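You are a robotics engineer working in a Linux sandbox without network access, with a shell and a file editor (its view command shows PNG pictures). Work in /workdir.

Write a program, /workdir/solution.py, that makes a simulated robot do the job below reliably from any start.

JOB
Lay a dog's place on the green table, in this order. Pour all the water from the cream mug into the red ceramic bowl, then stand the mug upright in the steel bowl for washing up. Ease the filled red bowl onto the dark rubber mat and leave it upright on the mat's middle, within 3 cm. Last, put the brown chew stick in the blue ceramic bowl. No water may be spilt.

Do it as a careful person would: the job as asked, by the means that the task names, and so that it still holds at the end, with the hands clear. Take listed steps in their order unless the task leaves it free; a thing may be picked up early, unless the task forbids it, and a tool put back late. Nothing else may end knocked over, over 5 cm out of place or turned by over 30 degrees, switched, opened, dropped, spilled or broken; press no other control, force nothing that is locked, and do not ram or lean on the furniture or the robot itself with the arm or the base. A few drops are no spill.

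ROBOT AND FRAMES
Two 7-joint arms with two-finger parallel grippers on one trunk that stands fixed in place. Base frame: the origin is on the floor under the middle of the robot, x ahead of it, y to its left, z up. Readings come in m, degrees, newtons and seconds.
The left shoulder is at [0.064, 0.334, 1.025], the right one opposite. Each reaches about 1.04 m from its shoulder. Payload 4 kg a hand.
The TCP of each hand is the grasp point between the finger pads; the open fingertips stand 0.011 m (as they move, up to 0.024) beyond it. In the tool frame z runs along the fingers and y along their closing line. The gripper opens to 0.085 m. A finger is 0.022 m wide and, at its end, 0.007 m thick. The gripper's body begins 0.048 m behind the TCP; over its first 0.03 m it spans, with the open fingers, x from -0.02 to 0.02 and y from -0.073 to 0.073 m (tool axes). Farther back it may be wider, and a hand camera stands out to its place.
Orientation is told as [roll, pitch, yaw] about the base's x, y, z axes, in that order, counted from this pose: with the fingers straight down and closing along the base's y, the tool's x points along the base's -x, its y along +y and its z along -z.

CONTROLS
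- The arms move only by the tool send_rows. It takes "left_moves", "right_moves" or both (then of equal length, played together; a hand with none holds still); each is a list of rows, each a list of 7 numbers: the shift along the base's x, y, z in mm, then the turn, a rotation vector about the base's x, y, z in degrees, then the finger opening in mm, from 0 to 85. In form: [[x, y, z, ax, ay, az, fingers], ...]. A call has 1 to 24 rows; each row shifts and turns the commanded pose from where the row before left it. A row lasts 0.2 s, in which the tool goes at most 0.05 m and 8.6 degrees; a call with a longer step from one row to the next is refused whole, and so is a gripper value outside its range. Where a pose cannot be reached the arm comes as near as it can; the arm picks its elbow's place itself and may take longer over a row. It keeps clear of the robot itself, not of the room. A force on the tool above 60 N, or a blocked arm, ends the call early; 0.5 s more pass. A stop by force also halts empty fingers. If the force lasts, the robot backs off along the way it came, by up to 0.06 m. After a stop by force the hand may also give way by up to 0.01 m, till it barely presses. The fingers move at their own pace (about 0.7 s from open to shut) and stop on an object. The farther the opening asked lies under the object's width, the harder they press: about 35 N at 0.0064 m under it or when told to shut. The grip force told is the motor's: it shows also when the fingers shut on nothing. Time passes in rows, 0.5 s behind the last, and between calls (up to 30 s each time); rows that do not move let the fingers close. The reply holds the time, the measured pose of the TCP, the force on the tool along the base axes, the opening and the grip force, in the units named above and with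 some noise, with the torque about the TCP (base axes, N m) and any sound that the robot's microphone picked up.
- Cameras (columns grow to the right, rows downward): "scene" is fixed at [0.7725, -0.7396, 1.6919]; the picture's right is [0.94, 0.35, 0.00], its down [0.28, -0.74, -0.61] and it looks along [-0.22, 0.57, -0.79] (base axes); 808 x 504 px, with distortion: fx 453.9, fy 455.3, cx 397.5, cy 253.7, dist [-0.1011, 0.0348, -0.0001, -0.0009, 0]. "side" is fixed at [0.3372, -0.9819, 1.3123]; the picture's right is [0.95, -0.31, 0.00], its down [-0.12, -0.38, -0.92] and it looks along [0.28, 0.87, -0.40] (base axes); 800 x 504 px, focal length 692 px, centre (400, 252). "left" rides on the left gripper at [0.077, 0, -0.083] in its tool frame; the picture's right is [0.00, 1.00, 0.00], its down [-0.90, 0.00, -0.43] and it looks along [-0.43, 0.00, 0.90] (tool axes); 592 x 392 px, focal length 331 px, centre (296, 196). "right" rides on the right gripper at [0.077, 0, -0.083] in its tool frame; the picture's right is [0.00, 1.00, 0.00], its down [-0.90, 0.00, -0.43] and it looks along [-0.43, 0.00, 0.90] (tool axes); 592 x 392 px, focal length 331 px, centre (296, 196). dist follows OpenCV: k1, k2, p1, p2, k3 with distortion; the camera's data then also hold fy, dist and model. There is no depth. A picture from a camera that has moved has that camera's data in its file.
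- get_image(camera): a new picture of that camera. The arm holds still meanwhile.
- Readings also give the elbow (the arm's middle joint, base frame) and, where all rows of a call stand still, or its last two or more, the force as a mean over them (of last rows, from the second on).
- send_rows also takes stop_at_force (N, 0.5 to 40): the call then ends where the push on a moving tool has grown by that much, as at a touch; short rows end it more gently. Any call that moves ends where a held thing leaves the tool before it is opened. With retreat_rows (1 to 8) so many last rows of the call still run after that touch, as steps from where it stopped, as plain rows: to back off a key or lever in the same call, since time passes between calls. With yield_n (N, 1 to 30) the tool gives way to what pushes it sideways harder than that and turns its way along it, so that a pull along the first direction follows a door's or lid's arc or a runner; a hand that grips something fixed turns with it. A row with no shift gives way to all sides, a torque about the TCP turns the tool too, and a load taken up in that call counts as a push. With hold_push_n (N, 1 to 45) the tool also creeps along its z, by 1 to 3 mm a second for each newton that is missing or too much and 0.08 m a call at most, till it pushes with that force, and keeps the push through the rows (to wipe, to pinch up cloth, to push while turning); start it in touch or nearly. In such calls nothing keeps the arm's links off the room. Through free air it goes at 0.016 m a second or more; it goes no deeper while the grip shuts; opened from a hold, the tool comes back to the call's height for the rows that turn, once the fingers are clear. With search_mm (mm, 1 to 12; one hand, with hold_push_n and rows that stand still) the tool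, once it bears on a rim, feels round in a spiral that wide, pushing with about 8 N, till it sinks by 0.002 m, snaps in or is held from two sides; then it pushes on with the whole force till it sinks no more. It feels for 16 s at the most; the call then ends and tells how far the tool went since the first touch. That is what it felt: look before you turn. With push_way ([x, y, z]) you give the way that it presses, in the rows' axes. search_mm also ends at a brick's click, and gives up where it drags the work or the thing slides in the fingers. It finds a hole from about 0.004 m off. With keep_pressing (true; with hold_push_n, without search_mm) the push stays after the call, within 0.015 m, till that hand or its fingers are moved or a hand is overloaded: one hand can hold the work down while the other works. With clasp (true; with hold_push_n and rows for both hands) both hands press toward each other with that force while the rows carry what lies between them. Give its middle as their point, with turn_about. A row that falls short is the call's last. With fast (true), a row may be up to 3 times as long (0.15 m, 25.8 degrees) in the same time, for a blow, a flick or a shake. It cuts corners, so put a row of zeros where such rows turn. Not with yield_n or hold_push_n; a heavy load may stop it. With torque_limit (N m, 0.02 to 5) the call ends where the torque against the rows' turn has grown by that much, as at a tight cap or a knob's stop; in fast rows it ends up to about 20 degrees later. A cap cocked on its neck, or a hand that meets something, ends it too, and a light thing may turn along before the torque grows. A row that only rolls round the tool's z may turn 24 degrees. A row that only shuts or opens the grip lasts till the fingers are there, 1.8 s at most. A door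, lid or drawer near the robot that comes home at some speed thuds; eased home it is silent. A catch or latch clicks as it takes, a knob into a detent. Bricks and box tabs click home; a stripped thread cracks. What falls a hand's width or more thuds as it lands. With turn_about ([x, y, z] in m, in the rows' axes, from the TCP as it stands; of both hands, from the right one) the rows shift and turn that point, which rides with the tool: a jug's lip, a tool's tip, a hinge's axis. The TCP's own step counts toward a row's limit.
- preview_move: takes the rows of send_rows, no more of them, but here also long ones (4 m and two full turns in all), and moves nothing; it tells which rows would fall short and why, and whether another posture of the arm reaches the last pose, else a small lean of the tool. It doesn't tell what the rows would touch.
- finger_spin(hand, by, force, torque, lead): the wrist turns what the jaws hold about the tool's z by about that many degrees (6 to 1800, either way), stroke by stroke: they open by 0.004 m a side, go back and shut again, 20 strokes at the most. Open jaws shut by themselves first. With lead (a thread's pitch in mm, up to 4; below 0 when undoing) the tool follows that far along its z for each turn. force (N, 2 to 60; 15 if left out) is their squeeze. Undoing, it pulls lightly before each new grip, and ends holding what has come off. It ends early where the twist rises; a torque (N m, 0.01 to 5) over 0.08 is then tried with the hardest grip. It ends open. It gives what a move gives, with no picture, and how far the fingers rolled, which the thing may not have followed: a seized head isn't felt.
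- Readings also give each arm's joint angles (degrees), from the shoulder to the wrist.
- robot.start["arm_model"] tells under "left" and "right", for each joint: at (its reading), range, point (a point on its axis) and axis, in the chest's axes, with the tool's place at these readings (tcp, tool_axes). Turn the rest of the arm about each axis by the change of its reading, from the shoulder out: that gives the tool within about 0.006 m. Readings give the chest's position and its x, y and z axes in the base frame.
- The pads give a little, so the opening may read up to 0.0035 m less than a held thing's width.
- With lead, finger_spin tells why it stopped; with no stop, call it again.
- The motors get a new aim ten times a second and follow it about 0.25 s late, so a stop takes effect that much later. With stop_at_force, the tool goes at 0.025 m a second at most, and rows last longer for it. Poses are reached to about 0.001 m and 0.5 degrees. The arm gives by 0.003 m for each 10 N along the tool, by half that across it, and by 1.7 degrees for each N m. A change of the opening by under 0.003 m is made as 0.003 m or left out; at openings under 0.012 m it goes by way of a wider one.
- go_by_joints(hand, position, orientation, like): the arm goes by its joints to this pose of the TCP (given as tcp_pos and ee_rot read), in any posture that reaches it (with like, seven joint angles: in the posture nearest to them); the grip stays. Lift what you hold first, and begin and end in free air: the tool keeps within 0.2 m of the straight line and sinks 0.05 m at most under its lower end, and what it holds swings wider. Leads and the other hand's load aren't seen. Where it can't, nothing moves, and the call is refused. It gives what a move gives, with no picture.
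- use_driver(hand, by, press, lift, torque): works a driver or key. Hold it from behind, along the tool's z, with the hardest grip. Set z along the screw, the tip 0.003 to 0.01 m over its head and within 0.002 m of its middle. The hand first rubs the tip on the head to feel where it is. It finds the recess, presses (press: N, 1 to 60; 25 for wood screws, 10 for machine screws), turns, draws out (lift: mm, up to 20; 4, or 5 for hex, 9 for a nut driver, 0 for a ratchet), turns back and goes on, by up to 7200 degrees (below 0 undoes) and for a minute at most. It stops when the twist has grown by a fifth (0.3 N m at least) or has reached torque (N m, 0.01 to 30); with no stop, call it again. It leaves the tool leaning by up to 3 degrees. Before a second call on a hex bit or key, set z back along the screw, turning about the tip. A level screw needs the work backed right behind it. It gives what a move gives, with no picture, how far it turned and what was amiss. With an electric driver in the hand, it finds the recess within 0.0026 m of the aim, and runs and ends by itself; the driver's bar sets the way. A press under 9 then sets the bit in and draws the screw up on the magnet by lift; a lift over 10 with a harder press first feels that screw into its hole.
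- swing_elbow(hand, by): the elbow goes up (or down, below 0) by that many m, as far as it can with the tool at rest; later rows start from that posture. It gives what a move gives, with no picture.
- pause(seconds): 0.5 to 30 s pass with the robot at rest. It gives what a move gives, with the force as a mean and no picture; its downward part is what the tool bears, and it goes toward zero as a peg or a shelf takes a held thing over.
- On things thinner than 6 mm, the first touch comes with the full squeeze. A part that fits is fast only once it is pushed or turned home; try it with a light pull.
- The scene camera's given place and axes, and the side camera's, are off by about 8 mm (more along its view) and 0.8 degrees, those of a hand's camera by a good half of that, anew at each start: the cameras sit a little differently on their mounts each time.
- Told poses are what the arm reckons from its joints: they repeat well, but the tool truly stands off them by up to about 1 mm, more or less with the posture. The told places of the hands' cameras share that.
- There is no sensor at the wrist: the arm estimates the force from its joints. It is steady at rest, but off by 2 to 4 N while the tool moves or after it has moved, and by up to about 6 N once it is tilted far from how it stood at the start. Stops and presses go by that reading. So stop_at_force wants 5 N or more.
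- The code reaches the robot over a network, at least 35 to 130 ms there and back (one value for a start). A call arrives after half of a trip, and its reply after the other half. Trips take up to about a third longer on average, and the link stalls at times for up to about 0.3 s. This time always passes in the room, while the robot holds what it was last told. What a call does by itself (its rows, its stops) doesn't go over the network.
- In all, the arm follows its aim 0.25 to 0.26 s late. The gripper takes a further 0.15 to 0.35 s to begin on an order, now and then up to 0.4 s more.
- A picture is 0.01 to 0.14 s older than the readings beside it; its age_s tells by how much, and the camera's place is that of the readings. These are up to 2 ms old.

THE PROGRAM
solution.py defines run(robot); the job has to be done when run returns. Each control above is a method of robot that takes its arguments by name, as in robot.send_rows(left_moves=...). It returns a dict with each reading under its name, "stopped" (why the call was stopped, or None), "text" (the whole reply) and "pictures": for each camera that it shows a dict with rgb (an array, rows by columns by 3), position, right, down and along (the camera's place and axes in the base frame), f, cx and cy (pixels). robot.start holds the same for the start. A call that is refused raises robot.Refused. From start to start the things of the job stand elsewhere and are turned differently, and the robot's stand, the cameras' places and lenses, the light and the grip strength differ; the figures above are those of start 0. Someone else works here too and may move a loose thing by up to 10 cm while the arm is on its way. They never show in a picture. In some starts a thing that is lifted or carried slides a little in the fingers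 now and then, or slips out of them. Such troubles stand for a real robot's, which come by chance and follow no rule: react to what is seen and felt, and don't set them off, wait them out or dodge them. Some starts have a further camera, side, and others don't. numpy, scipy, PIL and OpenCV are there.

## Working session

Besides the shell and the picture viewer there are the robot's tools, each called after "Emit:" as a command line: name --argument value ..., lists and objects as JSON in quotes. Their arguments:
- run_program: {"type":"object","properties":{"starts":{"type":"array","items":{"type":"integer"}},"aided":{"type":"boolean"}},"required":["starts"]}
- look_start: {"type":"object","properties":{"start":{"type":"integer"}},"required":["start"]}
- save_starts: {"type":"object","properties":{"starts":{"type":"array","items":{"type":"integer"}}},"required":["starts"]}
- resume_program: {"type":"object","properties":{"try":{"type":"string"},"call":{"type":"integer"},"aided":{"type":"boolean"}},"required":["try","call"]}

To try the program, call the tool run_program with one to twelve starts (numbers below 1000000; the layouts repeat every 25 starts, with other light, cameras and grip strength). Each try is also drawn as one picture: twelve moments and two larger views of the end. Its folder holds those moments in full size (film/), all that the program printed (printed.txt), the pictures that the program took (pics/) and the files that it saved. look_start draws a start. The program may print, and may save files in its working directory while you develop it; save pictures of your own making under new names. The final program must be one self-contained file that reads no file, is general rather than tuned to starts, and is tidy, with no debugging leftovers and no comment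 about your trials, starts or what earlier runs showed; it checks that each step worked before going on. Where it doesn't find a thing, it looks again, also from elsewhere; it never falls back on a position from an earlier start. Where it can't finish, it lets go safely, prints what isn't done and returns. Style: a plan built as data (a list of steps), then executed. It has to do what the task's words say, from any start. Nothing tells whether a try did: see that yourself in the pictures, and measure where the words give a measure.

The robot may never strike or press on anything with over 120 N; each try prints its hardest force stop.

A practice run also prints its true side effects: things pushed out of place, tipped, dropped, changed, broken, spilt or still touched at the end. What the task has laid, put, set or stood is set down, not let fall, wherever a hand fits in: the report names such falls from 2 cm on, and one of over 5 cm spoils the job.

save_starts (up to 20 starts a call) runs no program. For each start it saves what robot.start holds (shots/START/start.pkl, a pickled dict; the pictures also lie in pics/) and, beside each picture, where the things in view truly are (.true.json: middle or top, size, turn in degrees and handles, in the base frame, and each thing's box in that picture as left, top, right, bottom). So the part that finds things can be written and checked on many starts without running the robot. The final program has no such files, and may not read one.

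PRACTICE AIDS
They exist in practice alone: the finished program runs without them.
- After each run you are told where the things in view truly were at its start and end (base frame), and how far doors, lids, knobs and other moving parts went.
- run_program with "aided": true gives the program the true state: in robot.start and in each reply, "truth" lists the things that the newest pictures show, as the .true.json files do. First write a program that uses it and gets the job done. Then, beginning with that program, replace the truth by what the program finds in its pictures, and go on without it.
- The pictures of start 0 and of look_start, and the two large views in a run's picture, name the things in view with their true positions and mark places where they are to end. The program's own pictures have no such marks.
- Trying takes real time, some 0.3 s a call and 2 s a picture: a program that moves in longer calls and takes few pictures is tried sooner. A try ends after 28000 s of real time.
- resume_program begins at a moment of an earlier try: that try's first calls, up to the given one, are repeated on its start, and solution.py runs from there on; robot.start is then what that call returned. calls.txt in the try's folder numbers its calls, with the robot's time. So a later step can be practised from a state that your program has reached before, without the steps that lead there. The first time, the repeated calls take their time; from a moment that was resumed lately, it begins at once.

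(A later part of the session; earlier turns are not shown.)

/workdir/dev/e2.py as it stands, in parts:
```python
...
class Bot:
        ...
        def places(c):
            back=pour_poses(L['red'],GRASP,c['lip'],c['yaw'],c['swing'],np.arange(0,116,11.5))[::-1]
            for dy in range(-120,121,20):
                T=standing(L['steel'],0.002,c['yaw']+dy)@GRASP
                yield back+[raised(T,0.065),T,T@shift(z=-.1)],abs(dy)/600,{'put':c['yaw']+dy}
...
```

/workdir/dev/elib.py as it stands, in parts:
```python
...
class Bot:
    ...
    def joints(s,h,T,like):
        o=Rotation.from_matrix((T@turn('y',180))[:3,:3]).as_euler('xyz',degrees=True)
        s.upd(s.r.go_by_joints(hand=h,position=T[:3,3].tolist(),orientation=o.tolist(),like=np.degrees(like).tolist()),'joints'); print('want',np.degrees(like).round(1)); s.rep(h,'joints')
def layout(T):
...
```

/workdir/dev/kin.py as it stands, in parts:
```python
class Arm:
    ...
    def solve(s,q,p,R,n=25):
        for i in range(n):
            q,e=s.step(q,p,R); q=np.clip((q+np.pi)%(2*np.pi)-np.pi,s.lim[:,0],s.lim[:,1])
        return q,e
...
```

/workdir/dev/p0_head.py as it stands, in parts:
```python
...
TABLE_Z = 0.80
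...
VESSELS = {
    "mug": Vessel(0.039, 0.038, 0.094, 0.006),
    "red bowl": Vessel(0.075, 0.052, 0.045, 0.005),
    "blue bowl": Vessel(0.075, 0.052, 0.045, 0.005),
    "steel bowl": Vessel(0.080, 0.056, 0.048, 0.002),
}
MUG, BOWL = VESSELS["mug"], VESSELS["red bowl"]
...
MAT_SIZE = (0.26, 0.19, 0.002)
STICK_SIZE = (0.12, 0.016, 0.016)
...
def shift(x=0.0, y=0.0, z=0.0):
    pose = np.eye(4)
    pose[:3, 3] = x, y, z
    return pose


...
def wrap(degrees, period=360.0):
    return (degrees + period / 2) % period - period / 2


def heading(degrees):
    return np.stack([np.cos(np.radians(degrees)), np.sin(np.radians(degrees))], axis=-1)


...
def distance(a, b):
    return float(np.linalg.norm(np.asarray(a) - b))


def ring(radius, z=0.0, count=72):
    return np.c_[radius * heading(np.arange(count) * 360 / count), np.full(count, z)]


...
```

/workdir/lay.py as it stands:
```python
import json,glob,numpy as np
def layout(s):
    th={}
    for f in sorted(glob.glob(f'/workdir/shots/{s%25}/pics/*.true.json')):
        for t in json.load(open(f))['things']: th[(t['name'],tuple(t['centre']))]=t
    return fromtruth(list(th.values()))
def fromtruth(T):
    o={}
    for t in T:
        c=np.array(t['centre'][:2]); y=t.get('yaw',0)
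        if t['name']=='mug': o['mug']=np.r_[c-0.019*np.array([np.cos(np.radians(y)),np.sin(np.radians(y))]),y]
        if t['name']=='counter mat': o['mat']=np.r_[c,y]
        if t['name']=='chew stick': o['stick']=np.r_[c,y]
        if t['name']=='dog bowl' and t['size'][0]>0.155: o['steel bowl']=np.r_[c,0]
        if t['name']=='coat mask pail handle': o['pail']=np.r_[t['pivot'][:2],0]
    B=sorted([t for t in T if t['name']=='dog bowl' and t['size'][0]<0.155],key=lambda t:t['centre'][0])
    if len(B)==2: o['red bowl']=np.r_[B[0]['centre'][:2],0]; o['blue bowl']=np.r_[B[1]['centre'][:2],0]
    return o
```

View /workdir/v/m1.png

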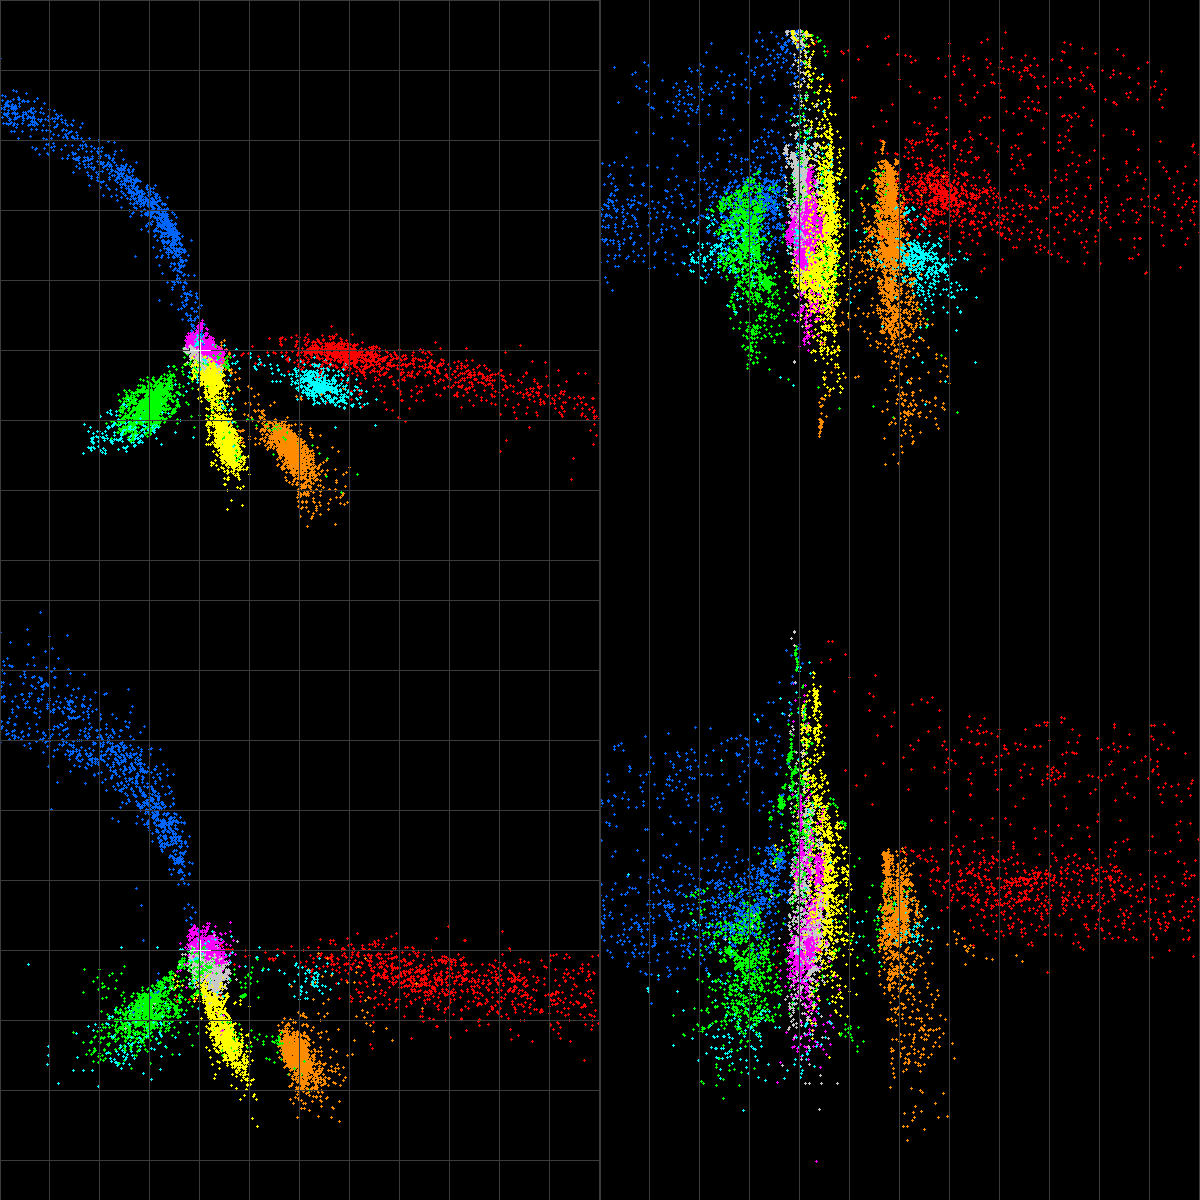

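```bash
cd /workdir; cat > dev/p1_see.py <<'E'

# ---------------------------------------------------------------- seeing

def ramp(values, low, high):
    return np.clip((values - low) / (high - low), 0, 1)


def chroma(rgb):
    """The logarithms of red over green and of blue over green."""
    logs = np.log(rgb + 4)
    return logs[..., [0, 2]] - logs[..., [1]]


def white_point(rgb):
    """The chroma that grey things have in a camera."""
    values = chroma(cv2.blur(rgb.astype(np.float32), (5, 5)))[rgb.mean(axis=2) > 25]
    white = np.zeros(2, np.float32)
    for _ in range(4):
        near = values[np.linalg.norm(values - white, axis=1) < 0.08]
        white = np.median(near, axis=0) if len(near) else white
    return white


def colour_maps(rgb, white):
    """For each colour, how surely (0 to 1) each pixel has it."""
    red, blue = np.moveaxis(chroma(rgb) - white, -1, 0)
    hue = np.degrees(np.arctan2(-blue, red))
    strength = np.hypot(red, blue)
    glare = ramp(rgb[..., 1], 200, 225)
    return {
        "green": ramp(-red, 0.04, 0.10) * ramp(-blue, -0.04, 0.02),
        "grey": 1 - ramp(strength, 0.07, 0.13),
        "cream": np.maximum(ramp(strength, 0.05, 0.09) * ramp(hue, 42, 54) * ramp(hue, 110, 95), glare),
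        "brown": ramp(strength, 0.15, 0.27) * ramp(hue, 18, 26) * ramp(hue, 66, 56),
        "red": ramp(red, 0.25, 0.50) * ramp(hue, 24, 16),
        "blue": ramp(blue, 0.08, 0.20),
    }


class View:
    """One picture, with the camera's place and the pixels that the robot itself hides."""

    def __init__(self, camera, picture, white, mount, balls):
        self.camera, self.mount = camera, mount
        self.told = np.eye(4)
        self.told[:3] = np.column_stack([picture[key] for key in ("right", "down", "along", "position")])
        self.focal = np.array([picture["f"], picture.get("fy", picture["f"])])
        self.centre = np.array([picture["cx"], picture["cy"]]) - 0.5
        self.distortion = np.asarray(picture.get("dist", np.zeros(5)), float)
        self.rgb = cv2.GaussianBlur(picture["rgb"].astype(np.float32), (0, 0), 0.8)
        self.colours = colour_maps(self.rgb, white)
        self.clear = np.ones(self.rgb.shape[:2], np.float32)
        self.hide(balls)

    def pose(self, mount=None):
        """The camera's pose, corrected by how it sits on its mount (a shift and a rotation vector)."""
        mount = self.mount if mount is None else mount
        correction = shift(*mount[:3])
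        correction[:3, :3] = cv2.Rodrigues(mount[3:].copy())[0]
        return self.told @ correction

    @property
    def eye(self):
        return self.pose()[:3, 3]

    def project(self, points, mount=None):
        pose = self.pose(mount)
        local = (points - pose[:3, 3]) @ pose[:3, :3]
        flat = np.clip(local[..., :2] / np.maximum(local[..., 2:], 1e-3), -2, 2)
        if self.distortion.any():
            k1, k2, p1, p2, k3 = self.distortion
            x, y = flat[..., 0], flat[..., 1]
            r2 = x * x + y * y
            scale = np.maximum(1 + r2 * (k1 + r2 * (k2 + r2 * k3)), 0.7)
            flat = np.stack([x * scale + 2 * p1 * x * y + p2 * (r2 + 2 * x * x),
                             y * scale + p1 * (r2 + 2 * y * y) + 2 * p2 * x * y], axis=-1)
        return self.centre + self.focal * flat

    def hide(self, balls):
        """Mark what balls (x, y, z, radius) cover as not seen."""
        depths = (balls[:, :3] - self.eye) @ self.pose()[:3, 2]
        for ball, depth in zip(balls, depths):
            if depth > ball[3]:
                sight = (ball[:3] - self.eye) / distance(ball[:3], self.eye)
                across = np.linalg.svd(sight[None])[2][1:]
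                rim = self.project(ball[:3] + ring(ball[3], count=16)[:, :2] @ across)
                cv2.fillConvexPoly(self.clear, np.round(rim).astype(np.int32), 0)

    def sample(self, image, points):
        """The image's values at a two-dimensional array of points in the room."""
        pixels = self.project(points).astype(np.float32)
        return cv2.remap(image, pixels[..., 0], pixels[..., 1], cv2.INTER_LINEAR)

    def pixel_size(self, point):
        return distance(point, self.eye) / self.focal[0]


def at_height(xy, z):
    return np.concatenate([xy, np.full(xy.shape[:-1] + (1,), z)], axis=-1)


def grid(low, high, step):
    return np.stack(np.meshgrid(*(np.arange(a, b, step) for a, b in zip(low, high)), indexing="ij"), axis=-1)


@dataclass(frozen=True)
class Shape:
    """A thing's outline: points of its top and foot with their outward normals, and how it is searched."""
    colour: str
    height: float
    top: np.ndarray
    foot: np.ndarray
    normals: np.ndarray
    inset: float
    step: float
    yaws: tuple = (0.0,)

    def outline(self, places, eye, lift=0.0):
        """The silhouette from the eye at places (x, y, yaw), laid into the plane of the thing's top."""
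        cos, sin = heading(places[:, 2]).T
        turned = np.array([[cos, sin], [-sin, cos]]).transpose(2, 0, 1)
        top, foot = (points @ turned + places[:, None, :2] for points in (self.top, self.foot))
        normals = self.normals @ turned
        above = eye[2] - TABLE_Z - lift
        foot = eye[:2] + (foot - eye[:2]) * (above - self.height) / above
        on_top = ((top - foot) * normals).sum(axis=-1) >= 0
        return np.where(on_top[..., None], top, foot), normals, on_top


def round_shape(colour, vessel, mirror=False):
    """A mirroring vessel's outside shows the table, so that only its rim counts."""
    normals = ring(1.0, count=48)[:, :2]
    foot = 0.0 if mirror else vessel.foot_radius
    return Shape(colour, vessel.height, vessel.radius * normals, foot * normals, normals, 0.005, 0.005)


def box_shape(colour, size, counts, inset, step):
    points, normals = [], []
    for axis, sign in product((0, 1), (-1, 1)):
        for part in np.linspace(-0.45, 0.45, counts[axis]) * (0.5 if counts[axis] < 5 else 1):
            normal = sign * np.eye(2)[axis]
            points.append(normal * size[axis] / 2 + np.eye(2)[1 - axis] * part * size[1 - axis])
            normals.append(normal)
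    points = np.array(points)
    return Shape(colour, size[2], points, points, np.array(normals), inset, step, tuple(np.arange(0.0, 180, 5)))


SHAPES = {
    "mug": round_shape("cream", MUG),
    "red bowl": round_shape("red", BOWL),
    "blue bowl": round_shape("blue", VESSELS["blue bowl"]),
    "steel bowl": round_shape("grey", VESSELS["steel bowl"], mirror=True),
    "mat": box_shape("grey", MAT_SIZE, (10, 12), 0.010, 0.010),
    "stick": box_shape("brown", STICK_SIZE, (4, 12), 0.005, 0.004),
}


def outline_scores(view, shape, centres, lift=0.0):
    """For each yaw and centre: how well the outline has the thing's colour inside and another outside."""
    z, cell = TABLE_Z + lift + shape.height, 0.002
    low, high = centres.min(axis=(0, 1)) - 0.19, centres.max(axis=(0, 1)) + 0.19
    plane = at_height(grid(low, high, cell), z)
    colour, clear = view.sample(view.colours[shape.colour], plane), view.sample(view.clear, plane)

    def cells(points):
        index = np.clip(np.round((points - low) / cell).astype(int), 0, np.array(colour.shape) - 1)
        return index[..., 0], index[..., 1]

    span = 2 * int(max(np.abs(shape.top).max(axis=0).min() * 0.7, shape.inset) / cell) + 1
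    likely = cv2.blur(colour, (span, span))[cells(centres)] > 0.08
    scores = np.zeros((len(shape.yaws), *likely.shape))
    for index, yaw in enumerate(shape.yaws):
        points, normals, _ = shape.outline(at_height(centres[likely], yaw), view.eye, lift)
        inner, outer = cells(points - normals * shape.inset), cells(points + normals * (shape.inset + 0.001))
        match = colour[inner] * (1 - colour[outer])
        scores[index][likely] = (clear[inner] * clear[outer] * (match - 0.25)).mean(axis=1) / 0.75
    return scores


def edge_offsets(view, colour, points, normals, reach):
    """How far along their normals the picture's edges lie from the points, and how plain each edge is."""
    unit = view.pixel_size(points.mean(axis=0)) / 3
    count, band = int(reach / unit) + 1, 7
    along = np.arange(-count - band - 4, count + band + 5) * unit
    line = points[:, None] + along[:, None] * normals[:, None]
    sums = np.cumsum(view.sample(view.colours[colour], line), axis=1)
    inner = (sums[:, band:-band] - sums[:, :-2 * band]) / band
    outer = (sums[:, 2 * band:] - sums[:, band:-band]) / band
    contrast = (inner - outer)[:, 4:-4]
    change = np.linalg.norm(np.gradient(np.sqrt(view.sample(view.rgb, line)), axis=1), axis=2)
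    rows = np.arange(len(points))[:, None]
    window = contrast.argmax(axis=1)[:, None] + band + 4 + np.arange(-4, 5)
    peak = np.take_along_axis(window, change[rows, window].argmax(axis=1)[:, None], axis=1) + np.arange(-2, 3)
    weights = change[rows, peak] - change[rows, peak].min(axis=1, keepdims=True) + 1e-6
    clear = view.sample(view.clear, line)[rows, window].min(axis=1) > 0.99
    return (along[peak] * weights).sum(axis=1) / weights.sum(axis=1), ramp(contrast.max(axis=1), 0.25, 0.6) * clear


@dataclass
class Sighting:
    """A thing's outline fitted to one picture."""
    view: View
    place: np.ndarray
    z: float
    pixel: np.ndarray
    spread: float
    share: float
    weights: np.ndarray


def fit_outline(view, shape, place, lift=0.0):
    """Fit the outline to the edges near a place; None if too little of it is there."""
    place, z, swell = np.array(place, float), TABLE_Z + lift + shape.height, 0.0
    pixel = view.pixel_size(np.r_[place[:2], z])
    turns = len(shape.yaws) > 1
    for reach in (1.5 * shape.step, 0.003, 0.0015):
        points, normals, on_top = (part[0] for part in shape.outline(place[None], view.eye, lift))
        offsets, plain = edge_offsets(view, shape.colour, at_height(points + swell * normals, z),
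                                      at_height(normals, 0.0), reach + pixel)
        arms = points - place[:2]
        swing = np.radians(arms[:, 0] * normals[:, 1] - arms[:, 1] * normals[:, 0]) * turns
        design = np.column_stack([normals, swing, np.ones(len(points))])
        restraint = np.diag([0.01, 0.01, 1e-8, 1.0])
        misses = offsets - np.median(offsets)
        for tolerance in np.geomspace(reach, 0.0004, 6) + 0.6 * pixel:
            weights = plain * np.where(on_top, 1.0, 0.3) / (1 + (misses / tolerance) ** 2) ** 2
            square = design.T @ (design * weights[:, None]) + restraint
            change = np.linalg.solve(square, design.T @ (weights * offsets) - [0, 0, 0, swell])
            misses = offsets - design @ change
        place, swell = place + change[:3], swell + change[3]
    fitting = (plain > 0.5) & (np.abs(misses) < 0.001 + pixel)
    visible = view.sample(view.clear, at_height(points, z)[None])[0] > 0.99
    if fitting.mean() < 0.25 or fitting.sum() < 0.45 * visible.sum() or abs(swell) > 0.003 + pixel:
        return None
    looseness = np.sqrt(np.linalg.eigvalsh(np.linalg.inv(square)[:2, :2])[-1])
    return Sighting(view, place, z, view.project(np.r_[place[:2], z]), looseness * (pixel + 0.0004), fitting.mean(), fitting)


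def sight_near(view, shape, xy, radius, lift=0.0):
    """The best fit of a shape within a radius of a spot, or None."""
    centres = grid(np.asarray(xy) - radius, np.asarray(xy) + radius + 1e-6, shape.step)
    scores = outline_scores(view, shape, centres, lift)
    yaw, i, j = np.unravel_index(scores.argmax(), scores.shape)
    return fit_outline(view, shape, (*centres[i, j], shape.yaws[yaw]), lift) if scores.max() > 0.12 else None


def search(views, shape, table, lift=0.0):
    """Where on the table the views together see a shape best, and that score."""
    centres = grid(table[0] - 0.01, table[1] + 0.01, shape.step)
    slack = np.ones((2 * int(0.012 / shape.step) + 1,) * 2, np.uint8)
    total = sum(cv2.blur(cv2.dilate(outline_scores(view, shape, centres, lift).max(axis=0), slack), (3, 3))
                for view in views)
    return centres[np.unravel_index(total.argmax(), total.shape)], total.max()


def handle_direction(views, xy, lift=0.0):
    """The way the mug's handle points, from where cream stands out beside the mug's body."""
    arc = np.radians(np.linspace(-50, 50, 9))
    profile = np.c_[MUG.radius + 0.033 * np.cos(arc), 0.052 + 0.033 * np.sin(arc)]
    yaws = np.arange(0.0, 360, 3)
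    total = np.zeros(len(yaws))
    for view, centre in zip(views, xy):
        body = np.r_[ring(MUG.radius + 0.002, MUG.height), ring(MUG.radius + 0.002)] + [*centre, TABLE_Z + lift]
        clear = cv2.fillConvexPoly(view.clear.copy(), cv2.convexHull(np.round(view.project(body)).astype(np.int32)), 0)
        points = np.concatenate([centre + profile[:, :1] * heading(yaws)[:, None],
                                 np.tile(TABLE_Z + lift + profile[:, 1:], (len(yaws), 1, 1))], axis=2)
        aside = at_height(0.015 * heading(yaws + 90), 0.0)[:, None]
        cream = view.colours["cream"]
        flanks = (view.sample(cream * clear, points + aside) + view.sample(cream * clear, points - aside)) / 2
        total += (view.sample(clear, points) * (view.sample(cream, points) - 0.3 - 0.5 * flanks)).mean(axis=1)
    total = sum(np.roll(total, step) for step in range(-2, 3)) / 5
    return yaws[total.argmax()], total.max()


def table_outline(views):
    """The green top's near right and far left corners, or None."""
    cell = 0.005
    centres = grid((0.1, -0.9), (1.4, 1.0), cell)
    plane = at_height(centres, TABLE_Z)
    green = np.max([view.sample(view.colours["green"] * view.clear, plane) for view in views], axis=0)
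    mask = cv2.morphologyEx((cv2.blur(green, (3, 3)) > 0.6).astype(np.uint8), cv2.MORPH_OPEN, np.ones((7, 7), np.uint8))
    count, labels, stats, _ = cv2.connectedComponentsWithStats(mask)
    if count < 2 or stats[1:, cv2.CC_STAT_AREA].max() * cell ** 2 < 0.05:
        return None
    top = labels == 1 + stats[1:, cv2.CC_STAT_AREA].argmax()
    rows, columns = (np.flatnonzero(top.sum(axis=axis) * cell > 0.12) for axis in (1, 0))
    return np.array([centres[rows[0], columns[0]] - 0.008, centres[rows[-1], columns[-1]] + 0.008])

E
cat > t5.py <<'E'
for f in ('p0_head','p1_see'): exec(open(f'dev/{f}.py').read())
import pickle,time,sys
from lay import layout
np.set_printoptions(precision=1,suppress=True,linewidth=200)
for s in range(int(sys.argv[1]),int(sys.argv[2])):
    d=pickle.load(open(f'shots/{s}/start.pkl','rb')); L=layout(s); t0=time.time()
    V=[View(c,p,white_point(p['rgb']),np.zeros(6),np.zeros((0,4))) for c,p in d['pictures'].items() if c!='side']
    T=table_outline(V); print('==',s,'table',((T-(L['pail'][:2]+[.083,-.21]+np.array([[-.2815,-.42],[.2815,.42]])))*1000).ravel() if 'pail' in L else T,[ (white_point(p['rgb'])*100) for p in d['pictures'].values()])
    for n,sh in SHAPES.items():
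        xy,sc=search(V,sh,T); S=[sight_near(v,sh,xy,0.03) for v in V]
        ex=''
        if n=='mug':
            G=[x for x in S if x]; h,q=handle_direction([x.view for x in G],[x.place[:2] for x in G]); ex=f'handle err {wrap(h-L[n][2]):.0f} q {q:.2f}'
        print(f'  {n:10s}',((xy-L[n][:2])*1000),f'{sc:.2f}',' | '.join('--' if x is None else f'{(x.place[:2]-L[n][:2])*1000} {wrap(x.place[2]-L[n][2],180) if len(sh.yaws)>1 else 0:.0f} sh{x.share:.2f} sp{x.spread*1000:.1f}' for x in S),ex)
    print('  time',time.time()-t0)
E
python3 t5.py 0 8
```

```text
== 0 table [ 0.5 -3.   8.5  3. ] [array([-0.4, -0.4], dtype=float32), array([ 2.5, -0.6], dtype=float32), array([ 1.3, -2. ], dtype=float32), array([ 2.5, -2. ], dtype=float32)]
  mug        [3.8 6. ] 2.26 [10.7 11.1] 0 sh0.92 sp0.8 | [-3.7  4.5] 0 sh0.88 sp0.7 | [ 1.7 -4.5] 0 sh0.58 sp1.2 handle err 0 q 0.84
  red bowl   [2. 2.] 2.07 [11.   9.2] 0 sh0.79 sp0.7 | [-8.3  5.9] 0 sh0.83 sp0.6 | [-2.  -1.6] 0 sh0.60 sp1.4 
  blue bowl  [-4.  4.] 1.22 [10.1  8.9] 0 sh1.00 sp0.7 | [-12.1   6.2] 0 sh0.54 sp1.8 | -- 
  steel bowl [2. 2.] 1.70 [10.4  9.7] 0 sh1.00 sp0.7 | -- | [-1.9 -0.6] 0 sh1.00 sp0.6 
  mat        [7. 7.] 2.53 [10.4 11.6] -0 sh0.77 sp1.4 | [-6.2  4. ] -0 sh0.86 sp0.8 | [ 0.3 -0.5] 0 sh0.95 sp0.6 
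  stick      [-1.  1.] 1.95 [ 9.9 11.6] 0 sh1.00 sp1.3 | [-10.9   7.2] 1 sh0.88 sp1.7 | -- 
  time 4.0628342628479
== 1 table [-19.5  -8.   13.5   8. ] [array([-0.1,  1.2], dtype=float32), array([0.7, 0.3], dtype=float32), array([0.4, 0.5], dtype=float32), array([ 2.6, -0.8], dtype=float32)]
  mug        [-2.3 -5.9] 2.04 [-17.7  -7.5] 0 sh0.92 sp0.9 | [11.8 -0.7] 0 sh0.90 sp0.6 | [5.1 1.8] 0 sh0.90 sp0.6 handle err 1 q 1.28
  red bowl   [-2.  0.] 1.97 [-11.3  -4.8] 0 sh0.85 sp0.8 | [10.7 -2.2] 0 sh0.90 sp0.7 | [3.4 4.5] 0 sh0.77 sp0.8 
  blue bowl  [ 5. -4.] 1.34 [-11.   1.] 0 sh0.98 sp0.6 | [14.7 -2.2] 0 sh0.96 sp1.0 | [7.2 3.6] 0 sh0.94 sp0.9 
  steel bowl [-3. -3.] 1.30 [-17.2   0.1] 0 sh0.88 sp0.8 | [13.5 -4.9] 0 sh0.52 sp1.6 | [4.3 4.2] 0 sh0.96 sp0.7 
  mat        [-3.  2.] 2.36 [-19.7  -3.5] 1 sh0.86 sp1.3 | [12.7 -2.6] -0 sh0.82 sp1.1 | [4.5 4.5] -0 sh0.98 sp0.6 
  stick      [ 4. -8.] 1.92 [-7.5  0.4] 1 sh0.97 sp1.3 | [16.4 -4.1] -0 sh0.94 sp1.5 | -- 
  time 3.848034381866455
== 2 table [10.5 -8.   3.5  8. ] [array([3.3, 0.4], dtype=float32), array([3.6, 0.6], dtype=float32), array([ 1.4, -1. ], dtype=float32), array([ 0.8, -0.2], dtype=float32)]
  mug        [-1.  5.] 1.50 [ 1.3 12.6] 0 sh0.85 sp1.0 | [ 1. -6.] 0 sh0.88 sp0.6 | -- handle err 0 q 0.92
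  red bowl   [2. 6.] 2.44 [ 2.6 14.5] 0 sh0.90 sp0.8 | [ 0.5 -6.5] 0 sh0.96 sp0.5 | [4.7 6.1] 0 sh0.96 sp0.5 
  blue bowl  [2. 2.] 1.49 [ 1.1 11.7] 0 sh0.98 sp0.6 | [ 2.  -7.6] 0 sh0.62 sp1.3 | [-0.8  6.5] 0 sh0.79 sp0.6 
  steel bowl [-3.  2.] 2.12 [2.9 9.3] 0 sh1.00 sp0.5 | [ 2.2 -9.6] 0 sh0.65 sp1.1 | [-1.   2.1] 0 sh0.90 sp0.5 
  mat        [4. 6.] 2.35 [ 4.9 11.8] -1 sh1.00 sp1.1 | [ 2.1 -5.9] -0 sh0.95 sp0.8 | [2.9 1. ] 1 sh0.66 sp0.7 
  stick      [-6.  0.] 1.95 [ 0.8 11.1] 0 sh0.84 sp1.7 | [ 2.  -9.1] 0 sh0.88 sp1.7 | -- 
  time 3.2899608612060547
== 3 table [ 5.5 -2.   3.5 34. ] [array([ 4.2, -3.9], dtype=float32), array([ 2. , -0.2], dtype=float32), array([-0.7, -0.2], dtype=float32), array([ 3.7, -1.7], dtype=float32)]
  mug        [-7.3  7.8] 1.81 [-1.3 17.1] 0 sh0.96 sp0.6 | [-2.5  1.9] 0 sh0.94 sp0.5 | -- handle err 0 q 0.73
  red bowl   [-8.  8.] 2.13 [-0.5 18.4] 0 sh0.83 sp0.6 | [-15.  -1.] 0 sh0.77 sp0.7 | [-1.5 -0.5] 0 sh0.88 sp0.6 
  blue bowl  [-10.   6.] 1.05 [ 0.8 23.6] 0 sh1.00 sp0.7 | [-25.9  -2.1] 0 sh0.60 sp1.4 | -- 
  steel bowl [-9.  8.] 1.13 [-1.5 24.9] 0 sh0.77 sp0.8 | -- | [-1.6  1.3] 0 sh0.98 sp0.5 
  mat        [-8.  8.] 2.11 [-3.9 21.7] 0 sh0.61 sp1.1 | [-11.2 -10.3] 0 sh0.77 sp1.1 | [-2.9  0.8] 0 sh1.00 sp0.4 
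  stick      [-8. 14.] 2.02 [ 3.  21.8] 1 sh1.00 sp1.0 | [-27.6   3. ] 0 sh0.84 sp1.8 | -- 
  time 3.791642189025879
== 4 table [ -9.5 -14.    3.5 -33. ] [array([ 1.7, -1.5], dtype=float32), array([-2.2,  1.8], dtype=float32), array([ 4. , -2.9], dtype=float32), array([ 4.1, -2.1], dtype=float32)]
  mug        [-1. -5.] 1.79 [ -6.  -22.8] 0 sh0.85 sp1.0 | [0.4 0.6] 0 sh0.96 sp0.5 | [3.7 4.1] 0 sh0.90 sp0.6 handle err 0 q 0.80
  red bowl   [-4. -7.] 2.08 [  0.1 -10.6] 0 sh0.98 sp0.8 | [-1.4  0.4] 0 sh0.83 sp0.6 | [0.2 6. ] 0 sh0.77 sp0.6 
  blue bowl  [-3.  1.] 1.46 [ 2.5 -2.5] 0 sh0.90 sp0.8 | [-1.8  0.9] 0 sh0.75 sp1.2 | [-1.2  3. ] 0 sh0.58 sp1.2 
  steel bowl [-3. -4.] 1.84 [-0.8 -3.1] 0 sh0.85 sp0.6 | -- | [-1.6  0.1] 0 sh0.94 sp0.6 
  mat        [-3. -4.] 2.42 [-6.1 -9.8] 1 sh0.68 sp1.4 | [-1.3  1.8] -0 sh0.91 sp0.8 | [4.4 1.3] -0 sh0.80 sp0.7 
  stick      [-4. -9.] 1.78 [  4.3 -17.3] 1 sh0.84 sp2.9 | [-0.1 -0.1] 0 sh1.00 sp0.9 | -- 
  time 3.3587498664855957
== 5 table [ -14.5  -12.   -11.5 -166. ] [array([-0.4, -1.6], dtype=float32), array([0.2, 0.7], dtype=float32), array([ 0.3, -0.7], dtype=float32), array([ 5.5, -6.1], dtype=float32)]
  mug        [-8.  -5.2] 1.88 [-21.9 -20.4] 0 sh0.81 sp1.0 | [-3.9  3.2] 0 sh0.88 sp0.5 | [ 1.3 -3.8] 0 sh0.90 sp0.5 handle err 1 q 0.68
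  red bowl   [-8. -2.] 2.10 [-17.3 -11. ] 0 sh1.00 sp0.8 | [-9.2  3.8] 0 sh0.65 sp0.7 | [-1.1  2.5] 0 sh0.81 sp0.7 
  blue bowl  [-13.  -2.] 1.75 [-15.   -7.2] 0 sh0.94 sp0.8 | [-13.7   4.3] 0 sh0.62 sp1.2 | [-2.7  4.1] 0 sh0.65 sp1.3 
  steel bowl [-8. -2.] 1.93 [-15.3  -4.8] 0 sh0.98 sp0.6 | -- | [-2.6  4.1] 0 sh0.94 sp0.5 
  mat        [-8. -2.] 2.21 [-18.   -8.6] -0 sh0.73 sp1.4 | [-6.5  4.5] 0 sh0.64 sp1.6 | [-2.6  3.4] 0 sh0.95 sp0.6 
  stick      [-10.   1.] 1.78 [-15.4 -11.2] 1 sh0.75 sp1.7 | [-13.6   3.9] -0 sh0.84 sp1.5 | -- 
  time 3.0508270263671875
== 6 table [ 0.5 -7.  -1.5 -1. ] [array([3.5, 2. ], dtype=float32), array([ 2.5, -0.5], dtype=float32), array([ 2.5, -2.6], dtype=float32), array([ 4.5, -4.4], dtype=float32)]
  mug        [-9.5 -1.5] 2.19 [-7.  -4.1] 0 sh0.90 sp0.6 | [-5.   3.9] 0 sh0.85 sp0.6 | [2.  3.9] 0 sh0.42 sp2.3 handle err 0 q 1.13
  red bowl   [-8. -2.] 1.88 [-5.5 -8.4] 0 sh0.98 sp0.5 | [-8.6  3.5] 0 sh0.77 sp0.6 | -- 
  blue bowl  [-11.   1.] 1.47 [-5.2 -9.4] 0 sh1.00 sp0.5 | [-10.8   4. ] 0 sh0.60 sp1.5 | -- 
  steel bowl [-8. -7.] 1.65 [ -5.2 -10.2] 0 sh0.88 sp0.7 | -- | [-5.6  2. ] 0 sh0.75 sp0.8 
  mat        [-3.  3.] 2.75 [ -4.9 -10.1] -0 sh0.70 sp1.1 | [-7.7  2. ] -0 sh0.93 sp0.9 | [0.9 2.2] 0 sh1.00 sp0.6 
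  stick      [-13.  -3.] 1.95 [-5.2 -8.9] 0 sh0.91 sp1.3 | [-10.    3.1] 1 sh0.81 sp1.7 | -- 
  time 3.4207773208618164
== 7 table [  0.5  -2.   13.5 -46. ] [array([ 3.8, -3.7], dtype=float32), array([ 3. , -3.2], dtype=float32), array([ 3.1, -1.9], dtype=float32), array([ 2.4, -1.2], dtype=float32)]
  mug        [-0.6 -5.1] 1.51 [ 2.7 -5.1] 0 sh0.75 sp0.9 | [2.4 2.1] 0 sh0.94 sp0.6 | -- handle err 0 q 0.80
  red bowl   [ 2. -2.] 2.21 [1.7 0.4] 0 sh0.90 sp0.7 | [-3.  -0.5] 0 sh0.81 sp0.6 | [10.1 -0.3] 0 sh0.98 sp0.6 
  blue bowl  [0. 4.] 1.34 [-0.9  2.2] 0 sh0.92 sp0.7 | [-5.4 -1.2] 0 sh0.62 sp1.7 | -- 
  steel bowl [0. 0.] 1.68 [-0.7 -0.7] 0 sh0.98 sp0.5 | [-4.5 -6.7] 0 sh0.48 sp1.7 | [8.5 4.6] 0 sh0.98 sp0.5 
  mat        [-3. -2.] 2.27 [ 0.  -2.7] 0 sh0.61 sp1.4 | [-1.1 -4.8] -0 sh0.75 sp1.2 | [5.3 2.8] 0 sh0.98 sp0.6 
  stick      [ 5. -6.] 2.11 [1.3 0.4] 1 sh0.84 sp1.5 | [-6.7 -0.3] -0 sh0.78 sp1.7 | -- 
  time 3.228811025619507
```

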